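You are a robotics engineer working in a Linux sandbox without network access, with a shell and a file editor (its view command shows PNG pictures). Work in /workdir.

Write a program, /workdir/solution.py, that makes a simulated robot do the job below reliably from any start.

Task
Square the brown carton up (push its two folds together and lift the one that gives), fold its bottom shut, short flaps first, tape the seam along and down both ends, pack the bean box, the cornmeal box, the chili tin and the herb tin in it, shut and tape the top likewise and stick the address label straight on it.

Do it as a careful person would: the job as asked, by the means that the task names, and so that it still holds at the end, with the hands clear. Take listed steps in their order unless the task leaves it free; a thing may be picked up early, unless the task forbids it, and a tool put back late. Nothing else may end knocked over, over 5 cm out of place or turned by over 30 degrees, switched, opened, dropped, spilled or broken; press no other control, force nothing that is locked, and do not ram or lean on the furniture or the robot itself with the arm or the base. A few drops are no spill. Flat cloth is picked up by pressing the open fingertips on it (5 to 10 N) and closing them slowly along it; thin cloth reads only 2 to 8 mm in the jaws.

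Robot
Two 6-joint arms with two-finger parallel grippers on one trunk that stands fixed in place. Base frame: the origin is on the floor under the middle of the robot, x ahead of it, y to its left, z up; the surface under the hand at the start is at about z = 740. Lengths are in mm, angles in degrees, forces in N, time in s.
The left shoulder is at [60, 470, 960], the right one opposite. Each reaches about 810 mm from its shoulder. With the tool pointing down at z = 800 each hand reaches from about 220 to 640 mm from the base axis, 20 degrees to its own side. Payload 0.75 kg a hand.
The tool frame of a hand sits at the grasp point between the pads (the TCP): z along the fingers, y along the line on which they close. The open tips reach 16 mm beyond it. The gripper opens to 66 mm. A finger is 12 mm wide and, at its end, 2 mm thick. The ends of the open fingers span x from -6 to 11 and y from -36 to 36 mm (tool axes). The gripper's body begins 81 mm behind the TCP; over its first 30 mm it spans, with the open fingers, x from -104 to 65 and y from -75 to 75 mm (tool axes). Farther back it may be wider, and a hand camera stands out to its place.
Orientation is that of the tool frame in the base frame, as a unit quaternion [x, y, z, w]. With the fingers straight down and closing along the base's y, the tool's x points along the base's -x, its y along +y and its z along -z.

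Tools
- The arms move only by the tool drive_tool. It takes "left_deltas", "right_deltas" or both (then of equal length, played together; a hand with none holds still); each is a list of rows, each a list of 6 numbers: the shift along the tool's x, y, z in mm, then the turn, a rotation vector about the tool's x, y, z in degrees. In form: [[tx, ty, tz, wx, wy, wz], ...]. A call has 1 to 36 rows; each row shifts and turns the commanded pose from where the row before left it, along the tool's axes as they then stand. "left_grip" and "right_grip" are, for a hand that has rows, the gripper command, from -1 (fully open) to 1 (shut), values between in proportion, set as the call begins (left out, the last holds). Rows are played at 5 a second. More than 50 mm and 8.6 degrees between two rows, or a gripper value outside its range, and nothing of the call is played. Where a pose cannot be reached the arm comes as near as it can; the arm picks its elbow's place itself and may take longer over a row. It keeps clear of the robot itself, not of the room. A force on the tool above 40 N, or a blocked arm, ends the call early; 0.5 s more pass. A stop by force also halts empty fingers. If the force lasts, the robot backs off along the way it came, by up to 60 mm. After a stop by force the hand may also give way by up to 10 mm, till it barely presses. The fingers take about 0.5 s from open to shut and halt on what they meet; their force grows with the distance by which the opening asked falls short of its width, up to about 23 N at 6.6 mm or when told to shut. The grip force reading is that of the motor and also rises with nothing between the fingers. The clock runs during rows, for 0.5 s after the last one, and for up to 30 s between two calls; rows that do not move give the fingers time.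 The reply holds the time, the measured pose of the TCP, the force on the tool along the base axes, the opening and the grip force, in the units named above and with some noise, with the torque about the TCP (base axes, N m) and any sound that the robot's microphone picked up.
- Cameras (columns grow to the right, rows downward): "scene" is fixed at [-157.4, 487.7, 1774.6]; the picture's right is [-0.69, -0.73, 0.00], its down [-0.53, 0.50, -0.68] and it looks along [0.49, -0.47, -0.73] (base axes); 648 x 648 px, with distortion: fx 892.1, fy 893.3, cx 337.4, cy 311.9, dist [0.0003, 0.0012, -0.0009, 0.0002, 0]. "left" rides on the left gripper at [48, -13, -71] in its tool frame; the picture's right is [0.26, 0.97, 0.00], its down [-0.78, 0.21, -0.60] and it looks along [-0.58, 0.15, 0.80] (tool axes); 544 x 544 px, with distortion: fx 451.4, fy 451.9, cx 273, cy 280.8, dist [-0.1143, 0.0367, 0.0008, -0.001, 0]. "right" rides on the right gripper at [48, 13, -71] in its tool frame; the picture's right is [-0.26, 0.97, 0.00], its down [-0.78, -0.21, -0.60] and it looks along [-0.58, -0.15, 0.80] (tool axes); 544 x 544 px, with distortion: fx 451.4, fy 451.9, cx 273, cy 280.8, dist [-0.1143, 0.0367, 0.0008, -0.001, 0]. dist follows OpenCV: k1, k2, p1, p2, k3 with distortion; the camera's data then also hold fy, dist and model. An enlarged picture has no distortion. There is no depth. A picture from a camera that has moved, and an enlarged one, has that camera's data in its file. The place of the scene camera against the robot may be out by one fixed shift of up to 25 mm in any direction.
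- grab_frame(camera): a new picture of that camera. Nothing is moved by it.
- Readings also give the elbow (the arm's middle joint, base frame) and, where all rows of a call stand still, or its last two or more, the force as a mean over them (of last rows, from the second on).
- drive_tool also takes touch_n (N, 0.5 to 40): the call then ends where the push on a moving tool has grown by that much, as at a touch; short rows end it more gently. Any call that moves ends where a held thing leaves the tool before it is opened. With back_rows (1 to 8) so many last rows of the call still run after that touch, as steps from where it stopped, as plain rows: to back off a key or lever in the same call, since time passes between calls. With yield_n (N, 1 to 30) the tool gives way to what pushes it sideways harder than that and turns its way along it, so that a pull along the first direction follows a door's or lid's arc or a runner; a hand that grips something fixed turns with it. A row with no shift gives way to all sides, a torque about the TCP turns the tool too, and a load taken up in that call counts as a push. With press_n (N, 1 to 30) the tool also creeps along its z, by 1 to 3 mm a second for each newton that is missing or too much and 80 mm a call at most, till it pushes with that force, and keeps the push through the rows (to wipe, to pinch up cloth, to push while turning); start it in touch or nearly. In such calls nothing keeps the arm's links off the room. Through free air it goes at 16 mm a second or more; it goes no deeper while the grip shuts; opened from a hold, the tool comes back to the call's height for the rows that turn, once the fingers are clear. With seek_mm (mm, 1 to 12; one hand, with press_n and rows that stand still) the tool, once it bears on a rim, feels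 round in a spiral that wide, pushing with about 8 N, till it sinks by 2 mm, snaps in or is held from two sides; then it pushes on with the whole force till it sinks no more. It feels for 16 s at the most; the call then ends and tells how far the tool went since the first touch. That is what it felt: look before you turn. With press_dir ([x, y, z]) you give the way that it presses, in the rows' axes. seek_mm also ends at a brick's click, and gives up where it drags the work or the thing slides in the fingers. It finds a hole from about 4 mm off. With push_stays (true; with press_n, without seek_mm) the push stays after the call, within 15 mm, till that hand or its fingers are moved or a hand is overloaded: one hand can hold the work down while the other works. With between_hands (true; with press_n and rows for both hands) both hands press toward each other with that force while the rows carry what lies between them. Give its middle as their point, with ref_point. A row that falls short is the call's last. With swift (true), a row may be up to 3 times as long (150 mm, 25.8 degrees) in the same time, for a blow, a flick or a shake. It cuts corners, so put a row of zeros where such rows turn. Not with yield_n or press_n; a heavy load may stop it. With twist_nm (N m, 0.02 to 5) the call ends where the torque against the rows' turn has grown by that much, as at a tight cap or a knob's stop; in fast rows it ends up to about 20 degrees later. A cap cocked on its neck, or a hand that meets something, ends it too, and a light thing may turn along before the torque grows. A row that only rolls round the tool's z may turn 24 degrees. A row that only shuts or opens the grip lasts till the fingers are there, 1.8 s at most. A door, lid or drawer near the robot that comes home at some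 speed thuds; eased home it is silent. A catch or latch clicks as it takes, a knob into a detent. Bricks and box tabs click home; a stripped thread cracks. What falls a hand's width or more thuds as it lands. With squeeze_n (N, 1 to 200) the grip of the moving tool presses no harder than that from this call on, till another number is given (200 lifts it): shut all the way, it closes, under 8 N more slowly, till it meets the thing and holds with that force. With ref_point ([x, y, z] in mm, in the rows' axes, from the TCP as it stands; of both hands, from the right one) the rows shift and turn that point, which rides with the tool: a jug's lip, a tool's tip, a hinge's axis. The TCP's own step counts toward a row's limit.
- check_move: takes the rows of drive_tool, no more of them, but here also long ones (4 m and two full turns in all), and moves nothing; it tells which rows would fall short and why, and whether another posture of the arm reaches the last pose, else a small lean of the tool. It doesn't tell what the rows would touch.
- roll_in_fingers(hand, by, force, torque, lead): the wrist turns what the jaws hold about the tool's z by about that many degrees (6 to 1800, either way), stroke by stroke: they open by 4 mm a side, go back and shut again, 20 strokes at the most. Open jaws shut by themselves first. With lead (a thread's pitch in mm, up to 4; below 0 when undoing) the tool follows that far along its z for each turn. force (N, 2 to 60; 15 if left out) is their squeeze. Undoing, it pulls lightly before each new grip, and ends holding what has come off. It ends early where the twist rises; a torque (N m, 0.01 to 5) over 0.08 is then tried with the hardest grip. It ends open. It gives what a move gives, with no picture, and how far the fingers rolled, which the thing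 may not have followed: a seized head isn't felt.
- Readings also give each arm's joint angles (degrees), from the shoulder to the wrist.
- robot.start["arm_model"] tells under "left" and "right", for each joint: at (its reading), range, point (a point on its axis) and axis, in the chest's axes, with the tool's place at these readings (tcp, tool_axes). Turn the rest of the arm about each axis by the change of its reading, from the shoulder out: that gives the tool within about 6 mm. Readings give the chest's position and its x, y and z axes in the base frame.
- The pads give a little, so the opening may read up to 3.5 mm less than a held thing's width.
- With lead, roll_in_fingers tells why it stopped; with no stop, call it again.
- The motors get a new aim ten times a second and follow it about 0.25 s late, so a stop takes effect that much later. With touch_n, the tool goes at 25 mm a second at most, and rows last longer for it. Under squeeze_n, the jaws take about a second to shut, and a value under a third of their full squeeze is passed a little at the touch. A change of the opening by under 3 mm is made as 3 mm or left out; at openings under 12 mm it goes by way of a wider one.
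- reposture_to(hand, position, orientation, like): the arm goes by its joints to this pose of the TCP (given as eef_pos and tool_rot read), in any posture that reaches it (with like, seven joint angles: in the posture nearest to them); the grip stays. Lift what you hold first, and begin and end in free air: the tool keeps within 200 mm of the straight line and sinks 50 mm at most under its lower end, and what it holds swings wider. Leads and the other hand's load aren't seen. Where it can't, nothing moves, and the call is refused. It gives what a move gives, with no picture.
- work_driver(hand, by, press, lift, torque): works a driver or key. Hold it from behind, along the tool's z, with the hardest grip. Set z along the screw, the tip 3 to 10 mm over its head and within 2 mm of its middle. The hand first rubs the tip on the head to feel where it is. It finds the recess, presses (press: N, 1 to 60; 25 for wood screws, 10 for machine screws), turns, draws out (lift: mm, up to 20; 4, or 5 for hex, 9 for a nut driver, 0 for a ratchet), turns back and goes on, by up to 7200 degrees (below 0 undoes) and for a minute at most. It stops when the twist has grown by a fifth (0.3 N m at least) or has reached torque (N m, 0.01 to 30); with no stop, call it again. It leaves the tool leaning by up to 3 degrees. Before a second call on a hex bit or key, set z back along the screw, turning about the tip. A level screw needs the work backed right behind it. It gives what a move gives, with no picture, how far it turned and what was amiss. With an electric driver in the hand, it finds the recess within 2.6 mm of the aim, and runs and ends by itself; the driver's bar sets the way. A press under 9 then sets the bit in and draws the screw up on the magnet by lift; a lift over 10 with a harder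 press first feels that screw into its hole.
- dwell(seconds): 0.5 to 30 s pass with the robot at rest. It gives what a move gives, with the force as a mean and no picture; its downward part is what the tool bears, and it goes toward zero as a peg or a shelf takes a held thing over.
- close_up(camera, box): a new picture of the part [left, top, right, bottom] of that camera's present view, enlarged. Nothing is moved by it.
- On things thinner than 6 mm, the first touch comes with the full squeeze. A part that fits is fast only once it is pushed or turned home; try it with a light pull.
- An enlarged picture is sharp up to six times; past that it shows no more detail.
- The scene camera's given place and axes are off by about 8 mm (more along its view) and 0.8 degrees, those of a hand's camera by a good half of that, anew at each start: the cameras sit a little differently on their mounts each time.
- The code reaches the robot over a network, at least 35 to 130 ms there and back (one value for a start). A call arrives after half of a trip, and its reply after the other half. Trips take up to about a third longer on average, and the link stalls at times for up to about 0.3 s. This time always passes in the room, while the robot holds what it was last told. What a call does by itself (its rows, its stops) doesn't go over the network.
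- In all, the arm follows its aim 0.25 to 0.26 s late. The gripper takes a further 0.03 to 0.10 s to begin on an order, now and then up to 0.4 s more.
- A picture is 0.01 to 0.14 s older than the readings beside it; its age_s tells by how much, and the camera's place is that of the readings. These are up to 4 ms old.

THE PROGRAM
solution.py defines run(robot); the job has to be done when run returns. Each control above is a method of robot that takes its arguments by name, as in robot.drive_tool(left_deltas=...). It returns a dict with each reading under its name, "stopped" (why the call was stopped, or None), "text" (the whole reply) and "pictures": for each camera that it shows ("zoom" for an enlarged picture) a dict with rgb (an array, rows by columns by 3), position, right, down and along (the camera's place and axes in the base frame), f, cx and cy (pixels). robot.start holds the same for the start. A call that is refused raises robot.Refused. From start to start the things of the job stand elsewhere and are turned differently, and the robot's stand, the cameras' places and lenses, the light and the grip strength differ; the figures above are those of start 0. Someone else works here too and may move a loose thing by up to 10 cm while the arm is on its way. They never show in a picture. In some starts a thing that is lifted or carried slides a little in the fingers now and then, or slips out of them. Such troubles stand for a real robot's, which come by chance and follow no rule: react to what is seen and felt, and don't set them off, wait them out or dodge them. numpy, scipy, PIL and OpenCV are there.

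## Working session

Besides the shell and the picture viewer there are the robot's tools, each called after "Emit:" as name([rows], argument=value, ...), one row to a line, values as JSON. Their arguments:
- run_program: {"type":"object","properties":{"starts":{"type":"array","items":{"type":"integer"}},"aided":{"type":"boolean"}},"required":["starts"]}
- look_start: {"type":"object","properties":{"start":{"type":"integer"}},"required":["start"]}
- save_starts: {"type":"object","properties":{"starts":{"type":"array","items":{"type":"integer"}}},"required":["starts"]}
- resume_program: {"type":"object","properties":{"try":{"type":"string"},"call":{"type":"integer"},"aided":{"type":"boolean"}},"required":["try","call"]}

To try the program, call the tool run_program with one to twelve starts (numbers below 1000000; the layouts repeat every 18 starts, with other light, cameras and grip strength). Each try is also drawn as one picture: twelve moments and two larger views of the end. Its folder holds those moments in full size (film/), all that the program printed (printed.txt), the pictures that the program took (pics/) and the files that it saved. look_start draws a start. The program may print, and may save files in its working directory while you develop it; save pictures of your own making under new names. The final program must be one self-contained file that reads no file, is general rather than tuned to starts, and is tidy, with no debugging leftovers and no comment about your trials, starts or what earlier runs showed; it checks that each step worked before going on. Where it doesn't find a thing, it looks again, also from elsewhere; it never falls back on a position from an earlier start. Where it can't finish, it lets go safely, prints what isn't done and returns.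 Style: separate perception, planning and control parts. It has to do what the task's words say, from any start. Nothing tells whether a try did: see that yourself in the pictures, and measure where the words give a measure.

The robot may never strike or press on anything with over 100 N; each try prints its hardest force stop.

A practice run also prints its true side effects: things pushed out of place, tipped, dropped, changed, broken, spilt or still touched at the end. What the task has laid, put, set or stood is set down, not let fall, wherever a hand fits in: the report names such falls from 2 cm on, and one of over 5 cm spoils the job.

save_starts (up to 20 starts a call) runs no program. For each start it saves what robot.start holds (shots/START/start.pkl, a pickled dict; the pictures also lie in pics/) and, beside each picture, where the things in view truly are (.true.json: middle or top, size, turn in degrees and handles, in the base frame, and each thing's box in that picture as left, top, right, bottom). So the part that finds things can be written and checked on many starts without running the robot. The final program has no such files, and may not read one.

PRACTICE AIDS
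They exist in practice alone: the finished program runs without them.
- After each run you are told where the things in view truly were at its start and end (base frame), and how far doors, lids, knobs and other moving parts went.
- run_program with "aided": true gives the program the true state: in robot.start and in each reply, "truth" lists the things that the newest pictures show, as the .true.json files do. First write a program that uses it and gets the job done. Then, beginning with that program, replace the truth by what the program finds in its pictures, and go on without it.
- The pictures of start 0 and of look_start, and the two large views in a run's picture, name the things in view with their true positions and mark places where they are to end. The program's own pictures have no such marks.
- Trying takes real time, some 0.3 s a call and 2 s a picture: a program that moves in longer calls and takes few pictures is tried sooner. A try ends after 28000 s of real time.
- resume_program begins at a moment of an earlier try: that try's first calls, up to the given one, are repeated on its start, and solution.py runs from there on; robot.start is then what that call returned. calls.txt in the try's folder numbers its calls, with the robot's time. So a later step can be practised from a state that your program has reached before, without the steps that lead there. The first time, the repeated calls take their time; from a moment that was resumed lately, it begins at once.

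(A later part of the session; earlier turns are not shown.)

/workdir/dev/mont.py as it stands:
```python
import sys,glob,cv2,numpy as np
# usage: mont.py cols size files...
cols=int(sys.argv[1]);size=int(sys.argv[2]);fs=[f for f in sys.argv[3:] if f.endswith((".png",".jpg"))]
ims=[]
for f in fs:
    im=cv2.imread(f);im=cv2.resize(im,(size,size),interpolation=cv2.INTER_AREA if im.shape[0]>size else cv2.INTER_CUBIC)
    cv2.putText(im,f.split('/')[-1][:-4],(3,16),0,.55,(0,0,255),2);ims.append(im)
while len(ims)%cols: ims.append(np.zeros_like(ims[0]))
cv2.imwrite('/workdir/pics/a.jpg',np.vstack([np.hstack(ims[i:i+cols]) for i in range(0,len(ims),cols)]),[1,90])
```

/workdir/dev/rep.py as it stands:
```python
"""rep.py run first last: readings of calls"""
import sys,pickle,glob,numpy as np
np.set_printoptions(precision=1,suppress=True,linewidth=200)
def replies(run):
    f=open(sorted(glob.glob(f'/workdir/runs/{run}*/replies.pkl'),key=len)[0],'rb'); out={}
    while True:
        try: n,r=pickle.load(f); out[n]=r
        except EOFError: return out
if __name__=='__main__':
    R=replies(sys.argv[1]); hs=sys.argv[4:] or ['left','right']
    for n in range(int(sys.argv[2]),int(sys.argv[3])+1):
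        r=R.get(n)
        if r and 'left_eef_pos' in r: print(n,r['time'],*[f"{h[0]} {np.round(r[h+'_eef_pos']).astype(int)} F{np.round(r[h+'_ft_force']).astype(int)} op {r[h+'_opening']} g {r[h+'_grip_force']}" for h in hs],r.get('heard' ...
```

View /workdir/runs/109_start64/film.png

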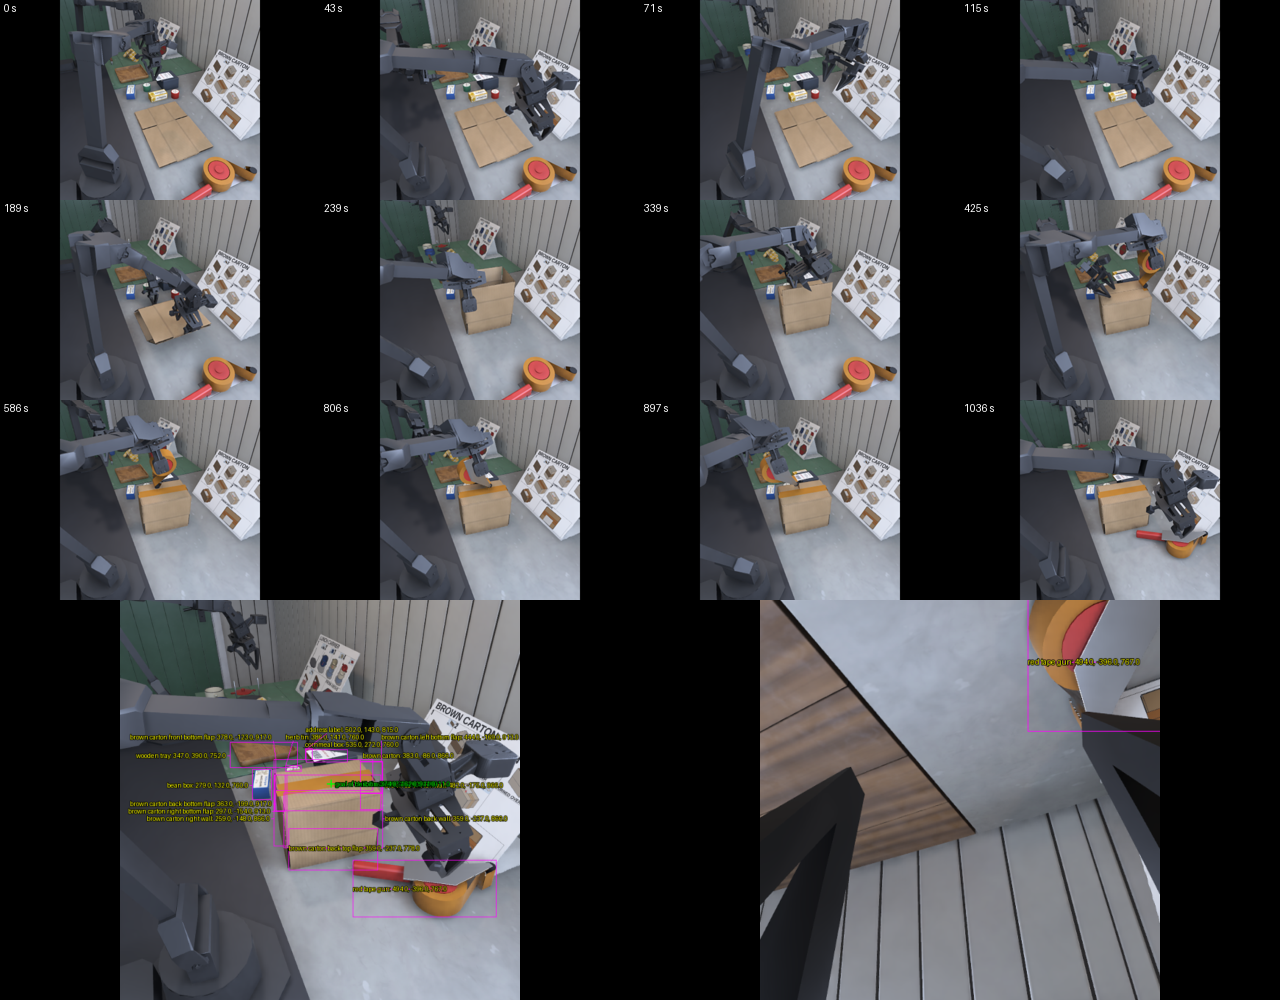

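```bash
cd /workdir; ls runs/109_start64 | head -30; ls runs/109_start64/pics | sed -n '1,400p' | tr '\n' ' ' | cut -c1-3000; cat last; cat dev/t_at.py | head -30
```

```text
calls.txt
ck_0066_01make_room.pkl
ck_0083_02square.pkl
ck_0104_03stand.pkl
ck_0118_04fold_shorts.pkl
ck_0138_05fold_longs.pkl
ck_0164_06tape.pkl
exp_used.txt
film
film.png
log.txt
pics
printed.txt
replies.pkl
sol_used.txt
solution.py
v001_left.jpg
v001_left.pkl
v002_left.jpg
v002_left.pkl
v003_left.jpg
v003_left.pkl
v004_left.jpg
v004_left.pkl
v005_left.jpg
v005_left.pkl
v006_left.jpg
v006_left.pkl
v007_left.jpg
v007_left.pkl
000_left.json 000_left.png 000_right.json 000_right.png 000_scene.json 000_scene.png 006_left.json 006_left.png 008_left.json 008_left.png 010_left.json 010_left.png 013_left.json 013_left.png 015_left.json 015_left.png 017_left.json 017_left.png 020_left.json 020_left.png 022_left.json 022_left.png 025_left.json 025_left.png 029_left.json 029_left.png 032_left.json 032_left.png 034_left.json 034_left.png 036_left.json 036_left.png 039_left.json 039_left.png 042_left.json 042_left.png 046_right.json 046_right.png 048_right.json 048_right.png 051_right.json 051_right.png 053_right.json 053_right.png 056_right.json 056_right.png 058_right.json 058_right.png 061_right.json 061_right.png 063_right.json 063_right.png 066_right.json 066_right.png 069_right.json 069_right.png 071_right.json 071_right.png 074_right.json 074_right.png 076_right.json 076_right.png 078_right.json 078_right.png 081_zoom.json 081_zoom.png 085_left.json 085_left.png 102_zoom.json 102_zoom.png 106_right.json 106_right.png 114_right.json 114_right.png 124_right.json 124_right.png 126_left.json 126_left.png 127_zoom.json 127_zoom.png 140_left.json 140_left.png 142_right.json 142_right.png 143_zoom.json 143_zoom.png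 153_left.json 153_left.png 155_right.json 155_right.png 164_left.json 164_left.png 166_right.json 166_right.png 167_zoom.json 167_zoom.png 186_left.json 186_left.png 188_left.json 188_left.png 193_right.json 193_right.png 196_right.json 196_right.png 197_zoom.json 197_zoom.png 200_right.json 200_right.png 212_zoom.json 212_zoom.png 220_zoom.json 220_zoom.png 233_zoom.json 233_zoom.png 242_zoom.json 242_zoom.png 262_zoom.json 262_zoom.png 283_zoom.json 283_zoom.png 293_zoom.json 293_zoom.png 308_zoom.json 308_zoom.png 314_zoom.json 314_zoom.png 319_zoom.json 319_zoom.png 331_left.json 331_left.png 333_right.json 333_right.png 335_left.json 335_left.png 337_right.json 337_right.png 339_right.json 339_right.png 341_right.json 341_right.png 343_right.json 343_right.png 345_left.json 345_left.png 348_right.json 348_right.png 360_zoom.json 360_zoom.png 371_zoom.json 371_zoom.png 382_left.json 382_left.png 385_right.json 385_right.png 387_right.json 387_right.png 389_right.json 389_right.png 391_right.json 391_right.png 393_left.json 393_left.png 395_right.json 395_right.png 406_zoom.json 406_zoom.png 416_zoom.json 416_zoom.png 425_left.json 425_left.png 428_right.json 428_right.png 430_right.json 430_right.png 432_right.json 432_right.png 434_right.json 434_right.png 436_left.json 436_left.png 438_right.json 438_right.png 445_zoom.json 445_zoom.png 449_right.json 449_right.png 452_right.json 452_right.png 456_left.json 456_left.png 458_left.json 458_left.png 460_left.json 460_left.png 462_left.json 462_left.png 464_left.json 464_left.png 467_right.json 467_right.png 469_right.json 469_right.png 471_right.json 471_right.png 473_right.json 473_right.png 474_zoom.json 474_zoom.png 477_left.json 477_left.png 479_right.json 479_right.png 481_left.json 481_left.png 483_right.json 
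#!/bin/bash
# last [cols size [files]]: print log of newest run and montage
d=$(ls -dt /workdir/runs/* | head -1); [ -n "$R" ] && d=/workdir/runs/$R; echo $d; cd $d; cut -c1-${W:-200} log.txt | tail -${N:-60}; tail -5 printed.txt | cut -c1-300
if [ -n "$1" ]; then c=$1; s=$2; shift; shift; /workdir/py -c "import cv2,numpy;cv2.imwrite('/workdir/pics/a.jpg',numpy.zeros((8,8),numpy.uint8))"; /workdir/py /workdir/dev/mont.py $c $s ${@:-v*.jpg} 2>/dev/null; fi
"""pictures near a robot time: t_at.py run t0 t1"""
import glob,pickle,sys
for f in sorted(glob.glob(f'/workdir/runs/{sys.argv[1]}/v*.pkl')):
    d=pickle.load(open(f,'rb'))
    if float(sys.argv[2])<=d['r']['time']<=float(sys.argv[3]): print(f.split('/')[-1][:-4],d['r']['time'],[(x['name'][:8],x.get('centre'),x.get('yaw'),x.get('tilt')) for x in d['truth'] or [] if len(sys.argv)>4 and any(n in x['name'] for n in sys.argv[4:])])
```

```bash
cd /workdir; cat parts/30_things.py; cat parts/45_finding.py
```

```text
# ======================================================================================================================
# Models: the things
# ======================================================================================================================

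TABLE = 740.0
BASE = Pose()
TABLE_BLOCK, PLATFORM = Box(BASE, (150, -1200, 0), (1200, 1200, TABLE)), Box(BASE, (-500, -700, 0), (185, 700, 830))
COLUMNS = [Box(Pose(Chain(hand).shoulder), (-55, -55, -130), (55, 55, 60)) for hand in HANDS]

FAR, LEFT, NEAR, RIGHT, TOP = range(5)
CARD, HALF_LENGTH, HALF_WIDTH, WALL, FLAP = 3.5, 110.0, 75.0, 101.0, 75.5
# Tape is heard to come off the gun once for each stretch of about this length. It goes so far down each end.
TAPE_STRETCH, END_TAPE = 18.3, 50.0


class Carton:
    """The carton as panels. Its frame sits amid the rim that is worked on, z out of that end and x along the seam.

    corner is the angle between the walls (90 when square); upper and lower are the flaps' angles at that end and at
    the other one, 0 in line with their walls and 90 shut.
    """

    def __init__(self, pose, corner=90.0, upper=(0, 0, 0, 0), lower=(0, 0, 0, 0)):
        self.pose, self.corner, self.upper, self.lower = pose, corner, vec(*upper), vec(*lower)

    @classmethod
    def lying(cls, spot, corner):
        """On a long wall, whose middle and long edge the level frame spot gives, its bottom flaps toward -x."""
        middle = vec(-WALL / 2, -HALF_WIDTH * cosd(corner), CARD + HALF_WIDTH * sind(corner))
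        return cls(spot @ Pose(middle, axes(-X, x=Y)), corner)

    @classmethod
    def standing(cls, spot, corner, upper, upright):
        """On its shut bottom, or else on its top flaps, over the level frame spot."""
        height = WALL + (CARD / 2 if upright else FLAP)
        return cls(spot @ Pose(Z * height), corner, upper, [90 * upright] * 4)

    def wall(self, side):
        """The frame amid a wall's upper hinge: y along it, x outward. Also the wall's half length and its inset."""
        across = vec(cosd(self.corner), sind(self.corner), 0)
        out, middle, half, inset = ((np.cross(across, Z), X * HALF_LENGTH, HALF_WIDTH, CARD) if side in (FAR, NEAR)
                                    else (Y, across * HALF_WIDTH, HALF_LENGTH, 0))
        sign = 1 if side in (FAR, LEFT) else -1
        return self.pose @ Pose(sign * (middle + out * CARD / 2) - Z * inset, axes(Z, x=sign * out)), half, inset

    def hinge(self, side):
        return self.wall(side)[0]

    def flap(self, side, angle=None):
        frame, half, inset = self.wall(side)
        turn = Pose(R=rot(Y, -(self.upper[side] if angle is None else angle)))
        half -= 3 if inset else 1
        return Box(frame @ turn, (-CARD / 2, -half, 0), (CARD / 2, half, FLAP))

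    def body(self):
        """The walls, and the lower flaps with them."""
        panels = []
        for side in range(4):
            frame, half, inset = self.wall(side)
            depth = WALL - 2 * inset
            panels.append(Box(frame, (-CARD / 2, -half, -depth), (CARD / 2, half, 0)))
            half -= 3 if inset else 1
            panels.append(Box(frame @ Pose(-Z * depth, rot(Y, self.lower[side])), (-CARD / 2, -half, -FLAP),
                              (CARD / 2, half, 0)))
        return panels

    def blocks(self, without=()):
        return self.body() + [self.flap(side) for side in range(4) if side not in without]

    def solids(self):
        return [block.corners() for block in self.blocks()]

    def stretches(self, face):
        """Frames amid each stretch of tape on a face, x out of the face and y across the tape."""
        if face == TOP:
            middles = np.arange(TAPE_STRETCH / 2 - HALF_LENGTH, HALF_LENGTH, TAPE_STRETCH)
            return [self.pose @ Pose((along, 0, CARD / 2), axes(X, x=Z)) for along in middles]
        return [self.hinge(face) @ Pose((CARD / 2, 0, CARD - END_TAPE * share)) for share in (1 / 6, 1 / 2, 5 / 6)]

    def with_flaps(self, angles):
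        """The same carton with the upper flaps of a dict at other angles."""
        return Carton(self.pose, self.corner, [angles.get(side, self.upper[side]) for side in range(4)], self.lower)


def rectangle(x, y, z, middle=(0, 0)):
    """Points round a level rectangle of these half sides."""
    along, across = np.arange(-x, x, 1.0), np.arange(-y, y, 1.0)
    sides = [(t, y) for t in along] + [(-t, -y) for t in along] + [(x, -t) for t in across] + [(-x, t) for t in across]
    return np.c_[np.add(sides, middle), np.full(len(sides), z)]


def circle(radius, z, middle=(0, 0), count=90):
    angles = np.linspace(0, 360, count, endpoint=False)
    return np.c_[middle[0] + radius * cosd(angles), middle[1] + radius * sind(angles), np.full(count, z)]


# A kind of loose thing, in a level frame on the table: blocks that hold it, the marks of its top (tint, weight,
# points), the turn after which it looks the same, the cell that it is sought with and the least score of a find.
Kind = namedtuple("Kind", "blocks marks period cell least")
GOODS_HEIGHT, GOODS_WIDTH, LABEL_HEIGHT, GUN_HEIGHT = 40.0, 50.0, 75.5, 29.0


def goods_kind(hue, length):
    """A box or, as long as it is wide, a tin: a white top in a coloured frame."""
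    def ring(inset):
        if length == GOODS_WIDTH:
            return circle(GOODS_WIDTH / 2 - inset, GOODS_HEIGHT)
        return rectangle(length / 2 - inset, GOODS_WIDTH / 2 - inset, GOODS_HEIGHT)

    marks = [(hue, 1, ring(1.5)), (hue, -0.8, ring(5.5)), ("bright", 0.6, ring(5.5)), ("bright", -0.6, ring(1.5))]
    block = (-length / 2, -GOODS_WIDTH / 2, 0), (length / 2, GOODS_WIDTH / 2, GOODS_HEIGHT)
    return Kind([block], marks, 0 if length == GOODS_WIDTH else 180, 2.5, 0.55)


GOODS = {"bean box": goods_kind("blue", 105), "cornmeal box": goods_kind("yellow", 105),
         "chili tin": goods_kind("red", 50), "herb tin": goods_kind("green", 50)}

# The label on its feeder: the frame lies under the label's middle, x from its free end toward the feeder.
LABEL = Kind([((-36, -61, 0), (87, 61, LABEL_HEIGHT)), ((-70, -50, 60), (0, 50, LABEL_HEIGHT))],
             [("bright", 1, rectangle(55, 36, LABEL_HEIGHT)), ("bright", -0.7, rectangle(59, 40, LABEL_HEIGHT)),
              ("bright", -0.6, rectangle(46, 49, LABEL_HEIGHT, (26, 0))[46 + 46:])], 360, 3.0, 0.2)

STUCK_LABEL = Kind([], [("bright", 1, rectangle(55, 36, 0)), ("bright", -1, rectangle(60, 41, 0))], 180, 3.0, 0.25)

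# The tape gun on its side: the frame lies under the roller, x from the handle toward the roller, y toward the roll.
HANDLE, HANDLE_WIDTH, ROLL = (-230, 32.6), 22.0, (-108.5, 58)
GUN = Kind([((-295, 21, 13), (-165, 44, 45)), ((-165, 3, 0), (-53, 113, 58)), ((-60, -12, 0), (12, 45, 58))],
           [("red", 1, rectangle(62, 8, 45, HANDLE)), ("red", -0.5, rectangle(68, 14, 45, HANDLE)),
            ("red", 1, circle(33, 56, ROLL)), ("red", -1, circle(41, 56, ROLL))], 360, 4.0, 0.6)

# The flat carton, in the frame of Carton.lying.
FLAT = Kind([((-126, -262, 0), (126, 112, 12))],
            [("brown", 1, rectangle(120, 180, 8, (0, -75))), ("brown", -1, rectangle(133, 192, 8, (0, -75)))], 180, 6.0, 0.4)


KINDS = {**GOODS, "label": LABEL, "tape gun": GUN, "flat carton": FLAT}
WIDTHS = {**dict.fromkeys(GOODS, GOODS_WIDTH), "label": 0, "tape gun": HANDLE_WIDTH}

# Until the table has been seen, all of it counts as laden, and its far side as walled off.
UNSEEN = [Box(BASE, (150, -1200, 0), (1200, 1200, 835)), Box(Pose((570, 0, TABLE), rot(Y, 12)), (0, -900, 0), (300, 900, 340))]


def blocks_of(kind, spot):
    return [Box(spot, low, high) for low, high in kind.blocks]


class Scene:
    """What is known of the room: fixed blocks, the spot of each loose thing on the table, and the opened carton."""

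    def __init__(self):
        self.fixed, self.spots, self.carton, self.bare = UNSEEN, {}, None, None

    def blocks(self, without=()):
        """All that is in the way, but for the named things; "table" and "carton" may be named too."""
        blocks = [PLATFORM, *COLUMNS] + self.fixed + ([] if "table" in without else [TABLE_BLOCK])
        blocks += [block for name, spot in self.spots.items() if name not in without for block in blocks_of(KINDS[name], spot)]
        return blocks if self.carton is None or "carton" in without else blocks + self.carton.blocks()
# ======================================================================================================================
# Perception: finding the things
# ======================================================================================================================

def plan_picture(views, tint, grid):
    """The mean of a tint over the views that see each point of a level grid; near and steep views count most."""
    total, weights = np.zeros(grid.shape[:2]), np.full(grid.shape[:2], 1e-12)
    for view in views:
        pixels, reach = view.project(grid), view.pose.p - grid
        weight = (view.sample(view.open, pixels) > 0.99) * (reach[..., 2] / np.sum(reach ** 2, -1)) ** 2
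        total += weight * view.sample(view.tint(tint), pixels)
        weights += weight
    return (total / weights).astype(np.float32)


def slide(views, marks, about, span, turns, cell):
    """Slides a pattern of marks over the plan near a level frame; gives the frame where it fits best and its score."""
    size = int(max(norm(points[:, :2]).max() for _, _, points in marks) / cell) + 1
    ticks = cell * np.arange(-size - int(span / cell), size + int(span / cell) + 1)
    grid = about.p + np.stack(np.meshgrid(ticks, ticks, [0], indexing="ij"), -1)[:, :, 0]
    layers = {(tint, points[0, 2]) for tint, _, points in marks}
    plans = {(tint, z): cv2.GaussianBlur(plan_picture(views, tint, grid + Z * z), (0, 0), 0.7) for tint, z in layers}
    best = -np.inf, about
    for turn in turns:
        kernels = {layer: np.zeros((2 * size + 1,) * 2, np.float32) for layer in layers}
        for tint, weight, points in marks:
            cells = np.round(points @ rot(Z, about.yaw + turn).T / cell).astype(int) + size
            np.add.at(kernels[tint, points[0, 2]], (cells[:, 0], cells[:, 1]), weight / len(points))
        scores = sum(cv2.filter2D(plans[layer], -1, kernels[layer]) for layer in layers)[size:-size, size:-size]
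        i, j = np.unravel_index(scores.argmax(), scores.shape)
        if scores[i, j] > best[0]:
            best = float(scores[i, j]), level(*grid[size + i, size + j], about.yaw + turn)
    return best[::-1]


def match(views, kind, about, span, swing=180):
    """Where within span of a level frame a thing of a kind fits the views best, and its score there."""
    reach = max(norm(points[:, :2]).max() for _, _, points in kind.marks)
    swing, step = min(swing, kind.period / 2), np.degrees(kind.cell / reach)
    spot, _ = slide(views, kind.marks, about, span, np.arange(-swing, swing + step, 1.5 * step), kind.cell)
    turns = np.linspace(-1, 1, 13) * step if kind.period else [0]
    return slide(views, kind.marks, spot, 1.5 * kind.cell, turns, max(0.7, kind.cell / 5))


def find(views, kind, about, span, swing=180):
    """Where a thing of a kind stands within span of a level frame; None if it is not seen there."""
    spot, score = match(views, kind, about, span, swing)
    return spot if score > kind.least else None


def find_strayed(views, name, about, span):
    """Like find, for a thing that has been moved or has fallen: a box or tin may have come to lie on something else."""
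    rises = (0, GOODS_HEIGHT, LABEL_HEIGHT) if name in GOODS else (0,)
    frames = [level(*about.p[:2], TABLE + rise, about.yaw) for rise in rises]
    spot, score = max((match(views, KINDS[name], frame, span) for frame in frames), key=lambda found: found[1])
    return spot if score > KINDS[name].least else None


def bare_places(views, flat):
    """Points of the table, 10 mm apart, that were seen and have no wooden tray near them; flat is the carton's spot."""
    grid = np.stack(np.meshgrid(np.arange(240, 700, 10), np.arange(-200, 520, 10), [TABLE + 10], indexing="ij"), -1)[:, :, 0]
    seen = np.any([view.sees(grid) for view in views], 0)
    brown = plan_picture(views, "brown", grid) * (blocks_of(FLAT, flat)[0].distance(grid) > 10)
    wooden = ndimage.binary_opening(ndimage.uniform_filter(brown, 3) > 0.3, np.ones((7, 7)))
    return grid[seen & ~ndimage.binary_dilation(wooden, iterations=2)][:, :2]


def outline(view, solids):
    """Points on the outer outline of convex solids, as mixes of their corners, with their pixels and outward normals."""
    mask, pixels, first, rows = np.zeros((view.size,) * 2, np.float32), view.project(np.vstack(solids)), 0, []
    for corners in solids:
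        view.fill(mask, corners)
        ring = first + cv2.convexHull(pixels[first:first + len(corners)].astype(np.float32), returnPoints=False)[:, 0]
        for a, b in zip(ring, np.roll(ring, -1)):
            count = int(min(norm(pixels[b] - pixels[a]), 900) / 9 + 0.5)
            rows += [(a, b, (k + 0.5) / count) for k in range(count)]
        first += len(corners)
    a, b, share = np.reshape(rows, (-1, 3)).T
    a, b, corner = a.astype(int), b.astype(int), np.eye(first)
    mix = corner[a] * (1 - share[:, None]) + corner[b] * share[:, None]
    places, normals = view.project(mix @ np.vstack(solids)), unit((pixels[b] - pixels[a])[:, ::-1] * (1, -1))
    keep = np.ones(len(places), bool)
    for out in (-5, 2, 6):
        probe = places + out * normals
        keep &= (view.sample(view.open, probe) > 0.99) & ((view.sample(mask, probe) < 0.5) | (out < 0))
    return mix[keep], places[keep], normals[keep]


def edge_offsets(view, tint, places, normals, reach):
    """How far along each normal the tint ends; nan where it shows no edge within reach."""
    steps = np.arange(-reach - 4, reach + 5)
    pixels = places[:, None] + steps[:, None] * normals[:, None]
    profile = view.sample(view.tint(tint), pixels)
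    drop = -ndimage.gaussian_filter1d(profile, 1.3, order=1) * (view.sample(view.open, pixels + 4 * normals[:, None]) > 0.99)
    peak = 4 + np.argmax((drop * np.exp(-0.5 * (steps / reach) ** 2))[:, 4:-4], 1)
    before, top, after = (drop[np.arange(len(drop)), peak + k] for k in (-1, 0, 1))
    fine = (after - before) / np.maximum(2 * (2 * top - before - after), 1e-6)
    return np.where((top > 0.06) & (top >= np.maximum(before, after)), steps[peak] + fine, np.nan)


def likeness(views, tint, solids):
    """By how much the tint that solids cover in the views outweighs the lack of it, as a share of the pictures."""
    total = 0.0
    for view in views:
        mask = np.zeros((view.size // 4,) * 2, np.float32)
        for corners in solids:
            view.fill(mask, corners)
        total += np.mean(mask * view.open[2::4, 2::4] * (2 * np.minimum(1.5 * view.tint(tint)[2::4, 2::4], 1) - 1))
    return total


def climb(views, tint, model, starts, spread):
    """Steps a model's values for as long as its likeness to the views grows; the first of the starts is expected."""
    def merit(values):
        return likeness(views, tint, model(values)) - 6e-4 * np.sum(np.abs(values - vec(*starts[0])) / spread)

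    best, values = max(((merit(start), vec(*start)) for start in starts), key=lambda pair: pair[0])
    for size in (1, 0.5, 0.25):
        for _ in range(8):
            trials = [values + sign * size * step for step in np.diag(spread) for sign in (-1, 1)]
            merits = [merit(trial) for trial in trials]
            if max(merits) < best + 1e-4:
                break
            best, values = max(merits), trials[np.argmax(merits)]
    return values


def fit_outline(views, tint, model, guess, spread, reaches=(20, 14, 9, 6, 5, 5)):
    """Bends a model's outline onto the edges of a tint.

    model gives the solids for some values; these start from guess and are known to about spread.
    Gives the values, how uncertain they remain, and the share of the outline that lies on an edge.
    """
    guess, spread = vec(*guess), vec(*spread)
    values = guess.copy()
    for reach in reaches:
        solids = model(values)
        nudged = [np.vstack(model(values + 0.01 * change)) for change in np.diag(spread)]
        slopes, misses = [], []
        for view in views:
            mix, places, normals = outline(view, solids)
            misses.append(edge_offsets(view, tint, places, normals, reach))
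            slopes.append(np.stack([np.sum((view.project(mix @ c) - places) * normals, 1) / 0.01 for c in nudged], 1))
        slopes, misses = np.vstack(slopes), np.concatenate(misses)
        found, step, scale = np.isfinite(misses), np.zeros(len(values)), reach / 4
        misses = np.nan_to_num(misses)
        for _ in range(4):
            weights = found / (1 + ((misses - slopes @ step) / scale) ** 2) / (12 * scale ** 2)
            normal = slopes.T @ (weights[:, None] * slopes) + np.eye(len(values))
            step = np.linalg.solve(normal, slopes.T @ (weights * misses) + (guess - values) / spread)
        values += step * spread
    agreeing = np.sum(found & (np.abs(misses - slopes @ step) < 4)) / max(len(misses), 30)
    return values, spread * np.sqrt(np.diag(np.linalg.inv(normal))), agreeing


def find_carton(views, build, starts, spread):
    """The values for which build gives the carton that the views show; None if its outline does not agree."""
    def model(values):
        return build(values).solids()

    values, _, agreeing = fit_outline(views, "brown", model, climb(views, "brown", model, starts, spread), spread)
    return values if agreeing > 0.6 else None


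def align(view, carton):
    """The carton shifted a little, so that its outline lies on that in one view."""
    def build(shift):
        return Carton(carton.pose.moved(shift), carton.corner, carton.upper, carton.lower)

    return build(fit_outline([view], "brown", lambda shift: build(shift).solids(), (0, 0, 0), (5, 5, 3), (12, 8, 5))[0])


def tape_contrast(view, stretch):
    """How much the middle of a stretch differs from the card on both sides, in hue or by glare; nan if it is not in view."""
    bands = np.array([[stretch @ vec(0, middle + y, z) for y in range(-5, 6) for z in range(-3, 4)]
                      for middle in (-38, -12, 12, 38)])
    if not view.sees(bands).all() or stretch.x @ unit(view.pose.p - stretch.p) < 0.15:
        return np.nan
    pixels = view.project(bands)
    red, green, blue = (np.log(np.median(view.sample(view.rgb[..., k], pixels), 1) + 8) for k in range(3))
    warmth, light = (np.sort(value[1:3] - value[[0, 3]]) for value in (red - blue, green))
    return max(warmth[0], -warmth[1], light[0] - 0.1)


def find_leaflet(points):
    """A block round the upright sheet that most of the high marks beyond the things lie on."""
    high = points[(points[:, 2] > TABLE + 15) & (points[:, 0] > 560) & (points[:, 0] < 950)]
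    trios = high[np.random.default_rng(0).integers(len(high), size=(300, 3))]
    normals = unit(np.cross(trios[:, 1] - trios[:, 0], trios[:, 2] - trios[:, 0]))
    near = np.abs(normals @ high.T - np.sum(normals * trios[:, 0], 1)[:, None]) < 3
    sheet = high[near[np.argmax(near.sum(1) * (np.abs(normals[:, 0]) > 0.5))]]
    back = np.linalg.svd(sheet - sheet.mean(0), full_matrices=False)[2][2]
    back *= np.sign(back[0])
    frame = Pose(sheet.mean(0), axes(Z - back * back[2], x=back))
    local = frame.inv() @ sheet
    return Box(frame, local.min(0) - (0, 45, 120), local.max(0) + (120, 45, 30))
```

```bash
cd /workdir; ./py dev/t_at.py 109_start64 385 1040 gun | cut -c1-150 | grep -v "\[\]" | head -60; cat dev/h.py | head -80
```

```text
v062_left 536.6 [('red tape', [415.0, -570.0, 769.0], 24.0, 0)]
v070_right 558.9 [('red tape', [415.0, -570.0, 769.0], 24.0, 0)]
v073_left 610.4 [('red tape', [411.0, -544.0, 769.0], 5.0, 0)]
v079_right 630.8 [('red tape', [411.0, -544.0, 769.0], 5.0, 0)]
v082_left 678.9 [('red tape', [400.0, -545.0, 769.0], 4.0, 0)]
v088_right 699.0 [('red tape', [400.0, -545.0, 769.0], 4.0, 0)]
v090_right 721.4 [('red tape', [379.0, -627.0, 767.0], 28.0, 176)]
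v091_right 726.2 [('red tape', [379.0, -627.0, 767.0], 28.0, 176)]
v092_left 739.3 [('red tape', [379.0, -627.0, 767.0], 28.0, 176)]
v093_left 741.8 [('red tape', [379.0, -627.0, 767.0], 28.0, 176)]
v094_left 744.2 [('red tape', [379.0, -627.0, 767.0], 28.0, 176)]
v095_left 746.0 [('red tape', [379.0, -627.0, 767.0], 28.0, 176)]
v096_left 747.9 [('red tape', [379.0, -627.0, 767.0], 28.0, 176)]
v097_right 753.5 [('red tape', [379.0, -627.0, 767.0], 28.0, 176)]
v098_right 755.1 [('red tape', [379.0, -627.0, 767.0], 28.0, 176)]
v110_right 785.0 [('red tape', [379.0, -627.0, 767.0], 28.0, 176)]
v113_left 833.5 [('red tape', [417.0, -577.0, 769.0], 6.0, 180)]
v119_right 854.0 [('red tape', [417.0, -577.0, 769.0], 6.0, 180)]
v123_left 948.1 [('red tape', [403.0, -578.0, 767.0], 2.0, 176)]
v129_right 967.5 [('red tape', [403.0, -578.0, 767.0], 2.0, 176)]
v134_right 1015.5 [('red tape', [494.0, -396.0, 767.0], -37.0, 176)]
v135_right 1021.4 [('red tape', [494.0, -396.0, 767.0], -37.0, 176)]
"""dev harness: logging proxy, checkpoints, scene peeks"""
import pickle, os, sys, time, traceback
from sol import *
import sol, dv
np.set_printoptions(precision=1,suppress=True,linewidth=220)
log=dv.log
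CAL11={'left':([-.44,-.64,.27,1.09,-.04,-.37],[3.6,.3,-9.4,-.29,.27,.17]),'right':([.62,-.01,-.62,-1.81,.6,-1.71],[-.4,.06,-1.04,-.41,-.11,-.24])}
class Proxy:
    dry=False; owed=''
    def __init__(s,robot,calls=0):
        s.r=robot; s.calls=calls; s.start=robot.start; s.Refused=robot.Refused; s.truth={}; s.hands=None; s.quiet=False; s.n=0; s.scene=None; s.tag=''; s.fresh={}; s.note(robot.start)
        with open('replies.pkl','ab') as fh: pickle.dump((calls,{a:b for a,b in robot.start.items() if a not in('pictures','text')}),fh)
    def note(s,r):
        if r.get('pictures'): s.fresh={t['name']:t for t in r.get('truth') or []}; s.truth.update(s.fresh)
    def __getattr__(s,name):
        if name.startswith('__'): raise AttributeError(name)
        def f(**k):
            r=getattr(s.r,name)(**k); s.calls+=1; s.note(r); H=s.hands
            if name=='close_up': s.owed+=str(r.get('heard') or '')
            elif s.owed: r['heard']=s.owed+' '+str(r.get('heard') or ''); s.owed=''
            with open('replies.pkl','ab') as fh: pickle.dump((s.calls,{a:b for a,b in r.items() if a not in('pictures','text')}),fh)
            if name in('drive_tool',) and H and not s.quiet:
                H.reply=r
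                for h in HANDS:
                    if h+'_deltas' in k:
                        m=H.pose(h); a=H.arms[h].aim
                        log(f"#{s.calls} {h[0]}",m.p.round().astype(int),'e',m.p-a.p,'F',H.force(h).round().astype(int),'op',r[h+'_opening'],'q',H.joints(h).astype(int),r.get('heard') or '')
            if r.get('stopped'): log('  STOP',s.calls,r['stopped'][:160])
            for x in r:
                if 'out of reach' in x: log('  OOR',s.calls,str(r[x])[:160])
            for c,p in (r.get('pictures') or {}).items():
                s.n+=1; nm=f'v{s.n:03d}_{s.tag or k.get("camera")}'; s.tag=''
                cv2.imwrite(nm+'.jpg',p['rgb'][:,:,::-1],[1,92])
                if k.get('camera')!='scene' and H:
                    pickle.dump(dict(pic=p,truth=r.get('truth'),r={a:b for a,b in H.reply.items() if a not in('pictures','truth','text')},cam=k.get('camera'),cal={h:(a.offsets,a.mount,a.chain.shoulder) for h,a in H.arms.items()}),open(nm+'.pkl','wb'))
            return r
        return f
    def peek(s,c,rad=250,tag='s'):
        v=s.scene; u=v.project(c); w=min(324,rad*v.K[0,0]/np.linalg.norm(c-v.pose.p)); u=np.clip(u,w,648-w); s.tag=tag
        s.close_up(camera='scene',box=[int(b) for b in(u[0]-w,u[1]-w,u[0]+w,u[1]+w)])
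    def carton(s):
        t=s.truth.get('brown carton',{})
        log('   carton',t.get('centre'),t.get('yaw'),t.get('tilt'),'in',s.truth.get('brown carton inside',{}).get('top'),' '.join(f"{''.join(w[0] for w in k[13:].replace('back','k').split()[:2])}={v['now']:.0f}" for k,v in sorted(s.truth.items()) if 'now' in v))
    def show(s,*names):
        for k,t in s.fresh.items():
            if any(n in k for n in names): log('   ',k,t.get('centre'),t.get('yaw'),t.get('tilt'),t.get('foot_top_z'))
def rig(robot,resume=None):
    """bench for start 11 with its known calibration"""
    P=Proxy(robot,resume[1] if resume else 0); P.scene=dv.View(pickle.load(open('/workdir/shots/11/start.pkl','rb'))['pictures']['scene'])
    H=Hands(P); P.hands=H
    for h,a in H.arms.items():
        a.offsets=vec(*CAL11[h][0]); a.mount=nudge(vec(*CAL11[h][1])); a.chain.shoulder=a.chain.shoulder-Z*3; H.adopt(h); a.opening=H.opening(h)
    return P,H
O=Pose()
ROOM=[Box(O,(200,-900,600),(900,900,740)),Box(O,(-400,-700,0),(190,700,830)),Box(Pose((590,-220,740),rot(Y,25)),(0,-240,0),(100,240,330))]
def travel(H,h,T,blocks,**k):
    a=H.arms[h]; q=a.chain.solve(T) if isinstance(T,Pose) else T
    if slack(q)<0: raise Trouble(f'unreachable {h} {T.p} {q}')
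    if a.adrift: H.anchor(h)
    H.move({h:Space(a,ROOM+blocks,H.arms[OTHER[h]]).route(q)},step=38,turn=7,**k)
```

```bash
cd /workdir; grep -H "held thing left" runs/1*/log.txt runs/09*/log.txt | grep RETRY | sed 's/stopped in row/row/; s/: the held thing.*one//' | cut -c1-210; cat dev/t_slip.py | head -30; cd runs/109_start64; ../../py ../../dev/mont.py 3 430 v062_left.jpg v070_right.jpg v090_right.jpg v091_right.jpg v110_right.jpg v119_right.jpg
```

```text
runs/101_start13/log.txt:  RETRY 81 row 5 (left hand) ['make_room:1695', '<genexpr>:1695', 'bring:1604', 'shift:1595', 'pick:1565', 'move:1352', 'play:1373']
runs/101_start13/log.txt:  RETRY 92 row 5 (left hand) ['make_room:1695', '<genexpr>:1695', 'bring:1604', 'shift:1595', 'pick:1565', 'move:1352', 'play:1373']
runs/101_start3/log.txt:  RETRY 437 row 3 (left hand) ['pack_all:2137', 'pack:2120', 'fetch:2114', 'bring:1604', 'shift:1596', 'set_down:1580', 'travel:1449', 'move:1352', 'play:1373']
runs/101_start3/log.txt:  RETRY 475 row 5 (right hand) ['pack_all:2137', 'pack:2122', 'pick:1565', 'move:1352', 'play:1373']
runs/101_start4/log.txt:  RETRY 849 row 6 (right hand) ['tape:2037', 'take_gun:1916', 'move:1352', 'play:1373']
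runs/104_start24/log.txt:  RETRY 87 row 8 (left hand) ['make_room:1703', '<genexpr>:1703', 'bring:1612', 'shift:1604', 'set_down:1588', 'travel:1452', 'move:1355', 'play:1376']
runs/104_start28/log.txt:  RETRY 78 row 3 (left hand) ['make_room:1703', '<genexpr>:1703', 'bring:1612', 'shift:1604', 'set_down:1590', 'move:1355', 'play:1376']
runs/104_start30/log.txt:  RETRY 91 row 5 (left hand) ['make_room:1703', '<genexpr>:1703', 'bring:1612', 'shift:1603', 'pick:1573', 'move:1355', 'play:1376']
runs/104_start35/log.txt:  RETRY 90 row 5 (left hand) ['make_room:1703', '<genexpr>:1703', 'bring:1612', 'shift:1603', 'pick:1573', 'move:1355', 'play:1376']
runs/104_start35/log.txt:  RETRY 952 row 15 (right hand) ['tape:2064', 'tape_near_end:2016', 'travel:1452', 'move:1355', 'play:1376']
runs/108_start46/log.txt:  RETRY 359 row 5 (left hand) ['pack_all:2209', 'pack:2192', 'fetch:2186', 'bring:1644', 'shift:1635', 'pick:1605', 'move:1380', 'play:1401']
runs/108_start46/log.txt:  RETRY 538 row 8 (right hand) ['tape:2104', 'take_gun:1972', 'move:1380', 'play:1401']
runs/109_start58/log.txt:  RETRY 595 row 3 (right hand) ['tape:2125', 'take_gun:1992', 'grasp:1611', 'grip:1427', 'play:1419']
runs/109_start58/log.txt:  RETRY 597 row 10 (right hand) ['recover:1726', 'free_hands:1716', 'back_off:1513', 'move:1398', 'play:1419']
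runs/109_start60/log.txt:  RETRY 520 row 9 (right hand) ['tape:2125', 'take_gun:1993', 'move:1398', 'play:1419']
runs/109_start60/log.txt:  RETRY 692 row 8 (right hand) ['tape:2125', 'take_gun:1993', 'move:1398', 'play:1419']
runs/109_start60/log.txt:  RETRY 833 row 13 (right hand) ['tape:2125', 'take_gun:1993', 'move:1398', 'play:1419']
runs/109_start64/log.txt:  RETRY 399 row 12 (right hand) ['tape:2125', 'take_gun:1993', 'move:1398', 'play:1419']
runs/109_start64/log.txt:  RETRY 583 row 19 (right hand) ['tape:2134', 'put_gun_back:2002', 'travel:1495', 'move:1398', 'play:1419']
runs/109_start66/log.txt:  RETRY 88 row 5 (left hand) ['make_room:1756', '<genexpr>:1756', 'bring:1663', 'shift:1655', 'set_down:1639', 'travel:1495', 'move:1398', 'play:1419']
runs/109_start70/log.txt:  RETRY 76 row 5 (left hand) ['make_room:1756', '<genexpr>:1756', 'bring:1663', 'shift:1654', 'pick:1624', 'move:1398', 'play:1419']
runs/099_start10/log.txt:  RETRY row 13 (right hand) ['tape:1964', 'take_gun:1844', 'move:1317', 'play:1338']
runs/099_start3/log.txt:  RETRY row 5 (left hand) ['make_room:1626', '<genexpr>:1626', 'bring:1555', 'shift:1546', 'pick:1515', 'move:1317', 'play:1338']
from rep import *
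import glob,os
for d in sorted(glob.glob('/workdir/runs/09[3-9]_start*')+glob.glob('/workdir/runs/1*_start*')):
    run=os.path.basename(d)
    if run[:3]<sys.argv[1] or not os.path.exists(d+'/replies.pkl'): continue
    try: R=replies(run+'/../'+run)
    except Exception: continue
    ns=[n for n in sorted(R) if 'left_opening' in R[n]]
    for h in ('left','right'):
        t0=None
        for a,b in zip(ns,ns[1:]):
            ra,rb=R[a],R[b]; oa,ob=ra[h+'_opening'],rb[h+'_opening']
            if oa>ob+5 and 15<ob<54 and rb[h+'_grip_force']>5: t0=rb['time']; p0=np.array(rb[h+'_eef_pos'])
            if t0 and 15<oa<54 and ra[h+'_grip_force']>5 and (ob<oa-4 or 'left the tool' in (rb.get('stopped') or '') and h in rb['stopped']):
                print(run,b,h[0],round(oa),'after %.1f..%.1f'%(ra['time']-t0,rb['time']-t0),(np.array(rb[h+'_eef_pos'])-p0).round(),'STOP' if rb.get('stopped') else ''); t0=None
```

View /workdir/pics/a.jpg

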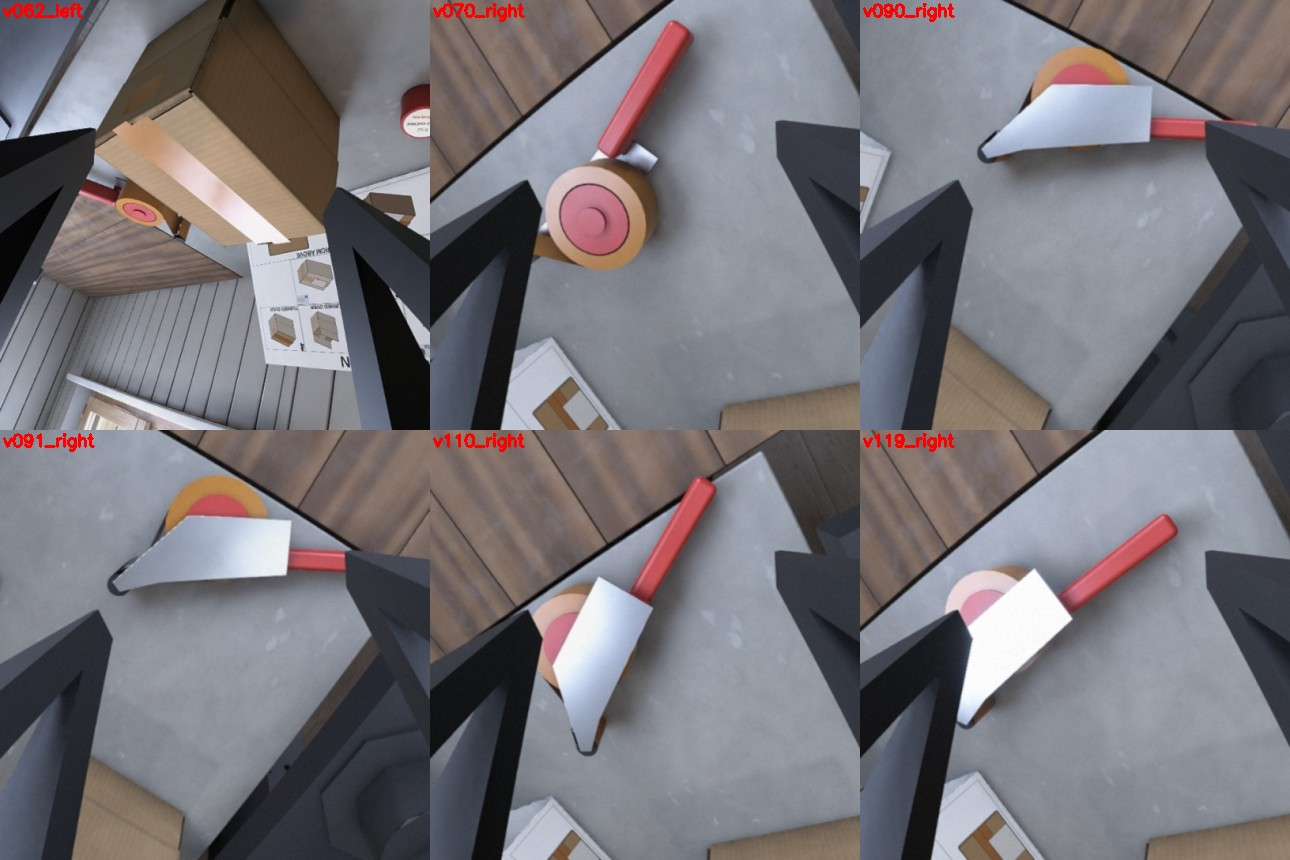

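```bash
cd /workdir; grep -n "" runs/109_start66/log.txt | sed -n '/before 01make/,$p' | grep -v "  fit" | cut -c1-200 | head -24; ./py dev/t_at.py 109_start66 150 260 corn herb | cut -c1-190 | head -14; ./py dev/rep.py 109_start66 80 92 left
```

```text
3:== CK 66 before 01make_room t=144.4
4:   find blue [265.4  52.5 740. ] -31.9 score 1.33
5:   find yellow [428.2   5.  740. ] -0.4 score 1.19
6:  STOP 88 stopped in row 5 (left hand): the held thing left the tool; the commanded pose is now the measured one
7:  RETRY 88 stopped in row 5 (left hand): the held thing left the tool; the commanded pose is now the measured one ['make_room:1756', '<genexpr>:1756', 'bring:1663', 'shift:1655', 'set_down:1639', 't
8:   find yellow [502.2  56.7 740. ] 12.8 score 0.46
9:   find yellow [497.2  59.2 780. ] 13.2 score 0.45
10:   find yellow [492.2  61.7 815.5] 13.2 score 0.41
11:   find yellow [502.2  56.7 740. ] 12.8 score 0.47
12:   find yellow [505.1  61.  780. ] 12.8 score 0.42
13:   find yellow [509.   65.3 815.5] 12.8 score 0.38
14:   find yellow [289.3 194.3 740. ] -88.7 score 0.38
15:   find yellow [ 650.  -181.4  780. ] -88.7 score 0.27
16:   find yellow [ 618.2 -193.9  815.5] -88.7 score 0.23
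17:   find yellow [287.5 195.  740. ] -88.7 score 0.35
18:   find yellow [509.3  66.1 780. ] 61.8 score 0.14
19:   find yellow [510.   26.8 815.5] 13.3 score 0.18
20:  RETRY 157 the cornmeal box is not to be seen ['recover:1726', 'free_hands:1719', 'check_hold:1634', 'relocate:1583', 'seek:1738', 'seek:1574']
21:   find red [259.3 -50.  740. ] 0.0 score 1.31
22:   find green [543.2  -6.1 740. ] 0.0 score 1.29
23:   find yellow [545.5  68.5 740. ] 11.7 score 0.37
24:   find yellow [504.   54.9 740. ] 12.8 score 0.47
25:   find yellow [498.3  57.8 780. ] 13.2 score 0.46
26:   find yellow [493.3  60.3 815.5] 13.2 score 0.42
v031_left 150.0 [('cornmeal', [425.0, 3.0, 760.0], 179.0, 0), ('herb tin', [534.0, -2.0, 760.0], 95.0, 0)]
v032_left 171.4 [('cornmeal', [425.0, 3.0, 760.0], 179.0, 0), ('herb tin', [534.0, -2.0, 760.0], 95.0, 0)]
v033_left 190.3 [('cornmeal', [499.0, 62.0, 765.0], -168.0, 90), ('herb tin', [541.0, -5.0, 760.0], 96.0, 0)]
v034_left 193.8 [('cornmeal', [499.0, 62.0, 765.0], -168.0, 90), ('herb tin', [541.0, -5.0, 760.0], 96.0, 0)]
v035_left 201.4 [('cornmeal', [499.0, 62.0, 765.0], -168.0, 90), ('herb tin', [541.0, -5.0, 760.0], 96.0, 0)]
v036_left 203.9 [('cornmeal', [499.0, 62.0, 765.0], -168.0, 90), ('herb tin', [541.0, -5.0, 760.0], 96.0, 0)]
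v037_left 206.8 [('cornmeal', [499.0, 62.0, 765.0], -168.0, 90), ('herb tin', [541.0, -5.0, 760.0], 96.0, 0)]
v038_left 208.5 [('cornmeal', [499.0, 62.0, 765.0], -168.0, 90), ('herb tin', [541.0, -5.0, 760.0], 96.0, 0)]
v039_left 210.2 [('cornmeal', [499.0, 62.0, 765.0], -168.0, 90), ('herb tin', [541.0, -5.0, 760.0], 96.0, 0)]
v040_right 216.7 [('cornmeal', [499.0, 62.0, 765.0], -168.0, 90), ('herb tin', [541.0, -5.0, 760.0], 96.0, 0)]
v041_right 218.4 [('cornmeal', [499.0, 62.0, 765.0], -168.0, 90), ('herb tin', [541.0, -5.0, 760.0], 96.0, 0)]
v042_right 220.1 [('cornmeal', [499.0, 62.0, 765.0], -168.0, 90), ('herb tin', [541.0, -5.0, 760.0], 96.0, 0)]
v043_right 224.2 [('cornmeal', [499.0, 62.0, 765.0], -168.0, 90), ('herb tin', [541.0, -5.0, 760.0], 96.0, 0)]
v044_left 235.7 [('cornmeal', [499.0, 62.0, 765.0], -168.0, 90), ('herb tin', [541.0, -5.0, 760.0], 96.0, 0)]
80 172.6 l [433  12 813] F[-3  5  1] op 62.1 g 0.1  
81 173.6 l [430   7 813] F[-3  5  0] op 62.1 g 0.1  
82 174.6 l [430   7 813] F[ 2 -3  1] op 62.1 g 0.1  
83 175.7 l [430  10 809] F[ 2 -4 -1] op 62.1 g 0.0  
84 176.7 l [431  11 810] F[-2  2 -3] op 62.1 g 0.2  
85 178.1 l [447   5 782] F[-2  4  3] op 61.8 g 0.1  
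86 180.3 l [449   6 781] F[-4  4  1] op 49.2 g 9.8  
87 181.9 l [446  10 838] F[ 0  0 -4] op 49.2 g 9.4  
88 184.6 l [566  59 911] F[-4  4 -2] op 19.8 g 0.0  stopped in row 5 (left hand): the held thing left the tool; the commanded pose i
89 186.0 l [568  58 915] F[ 1 -1 -3] op 66.0 g 0.1  
90 186.9 l [567  58 915] F[ 3 -4  0] op 66.0 g 0.1  
91 190.3 l [ 507  113 1081] F[ 4 -2  2] op 66.0 g 0.1  
```

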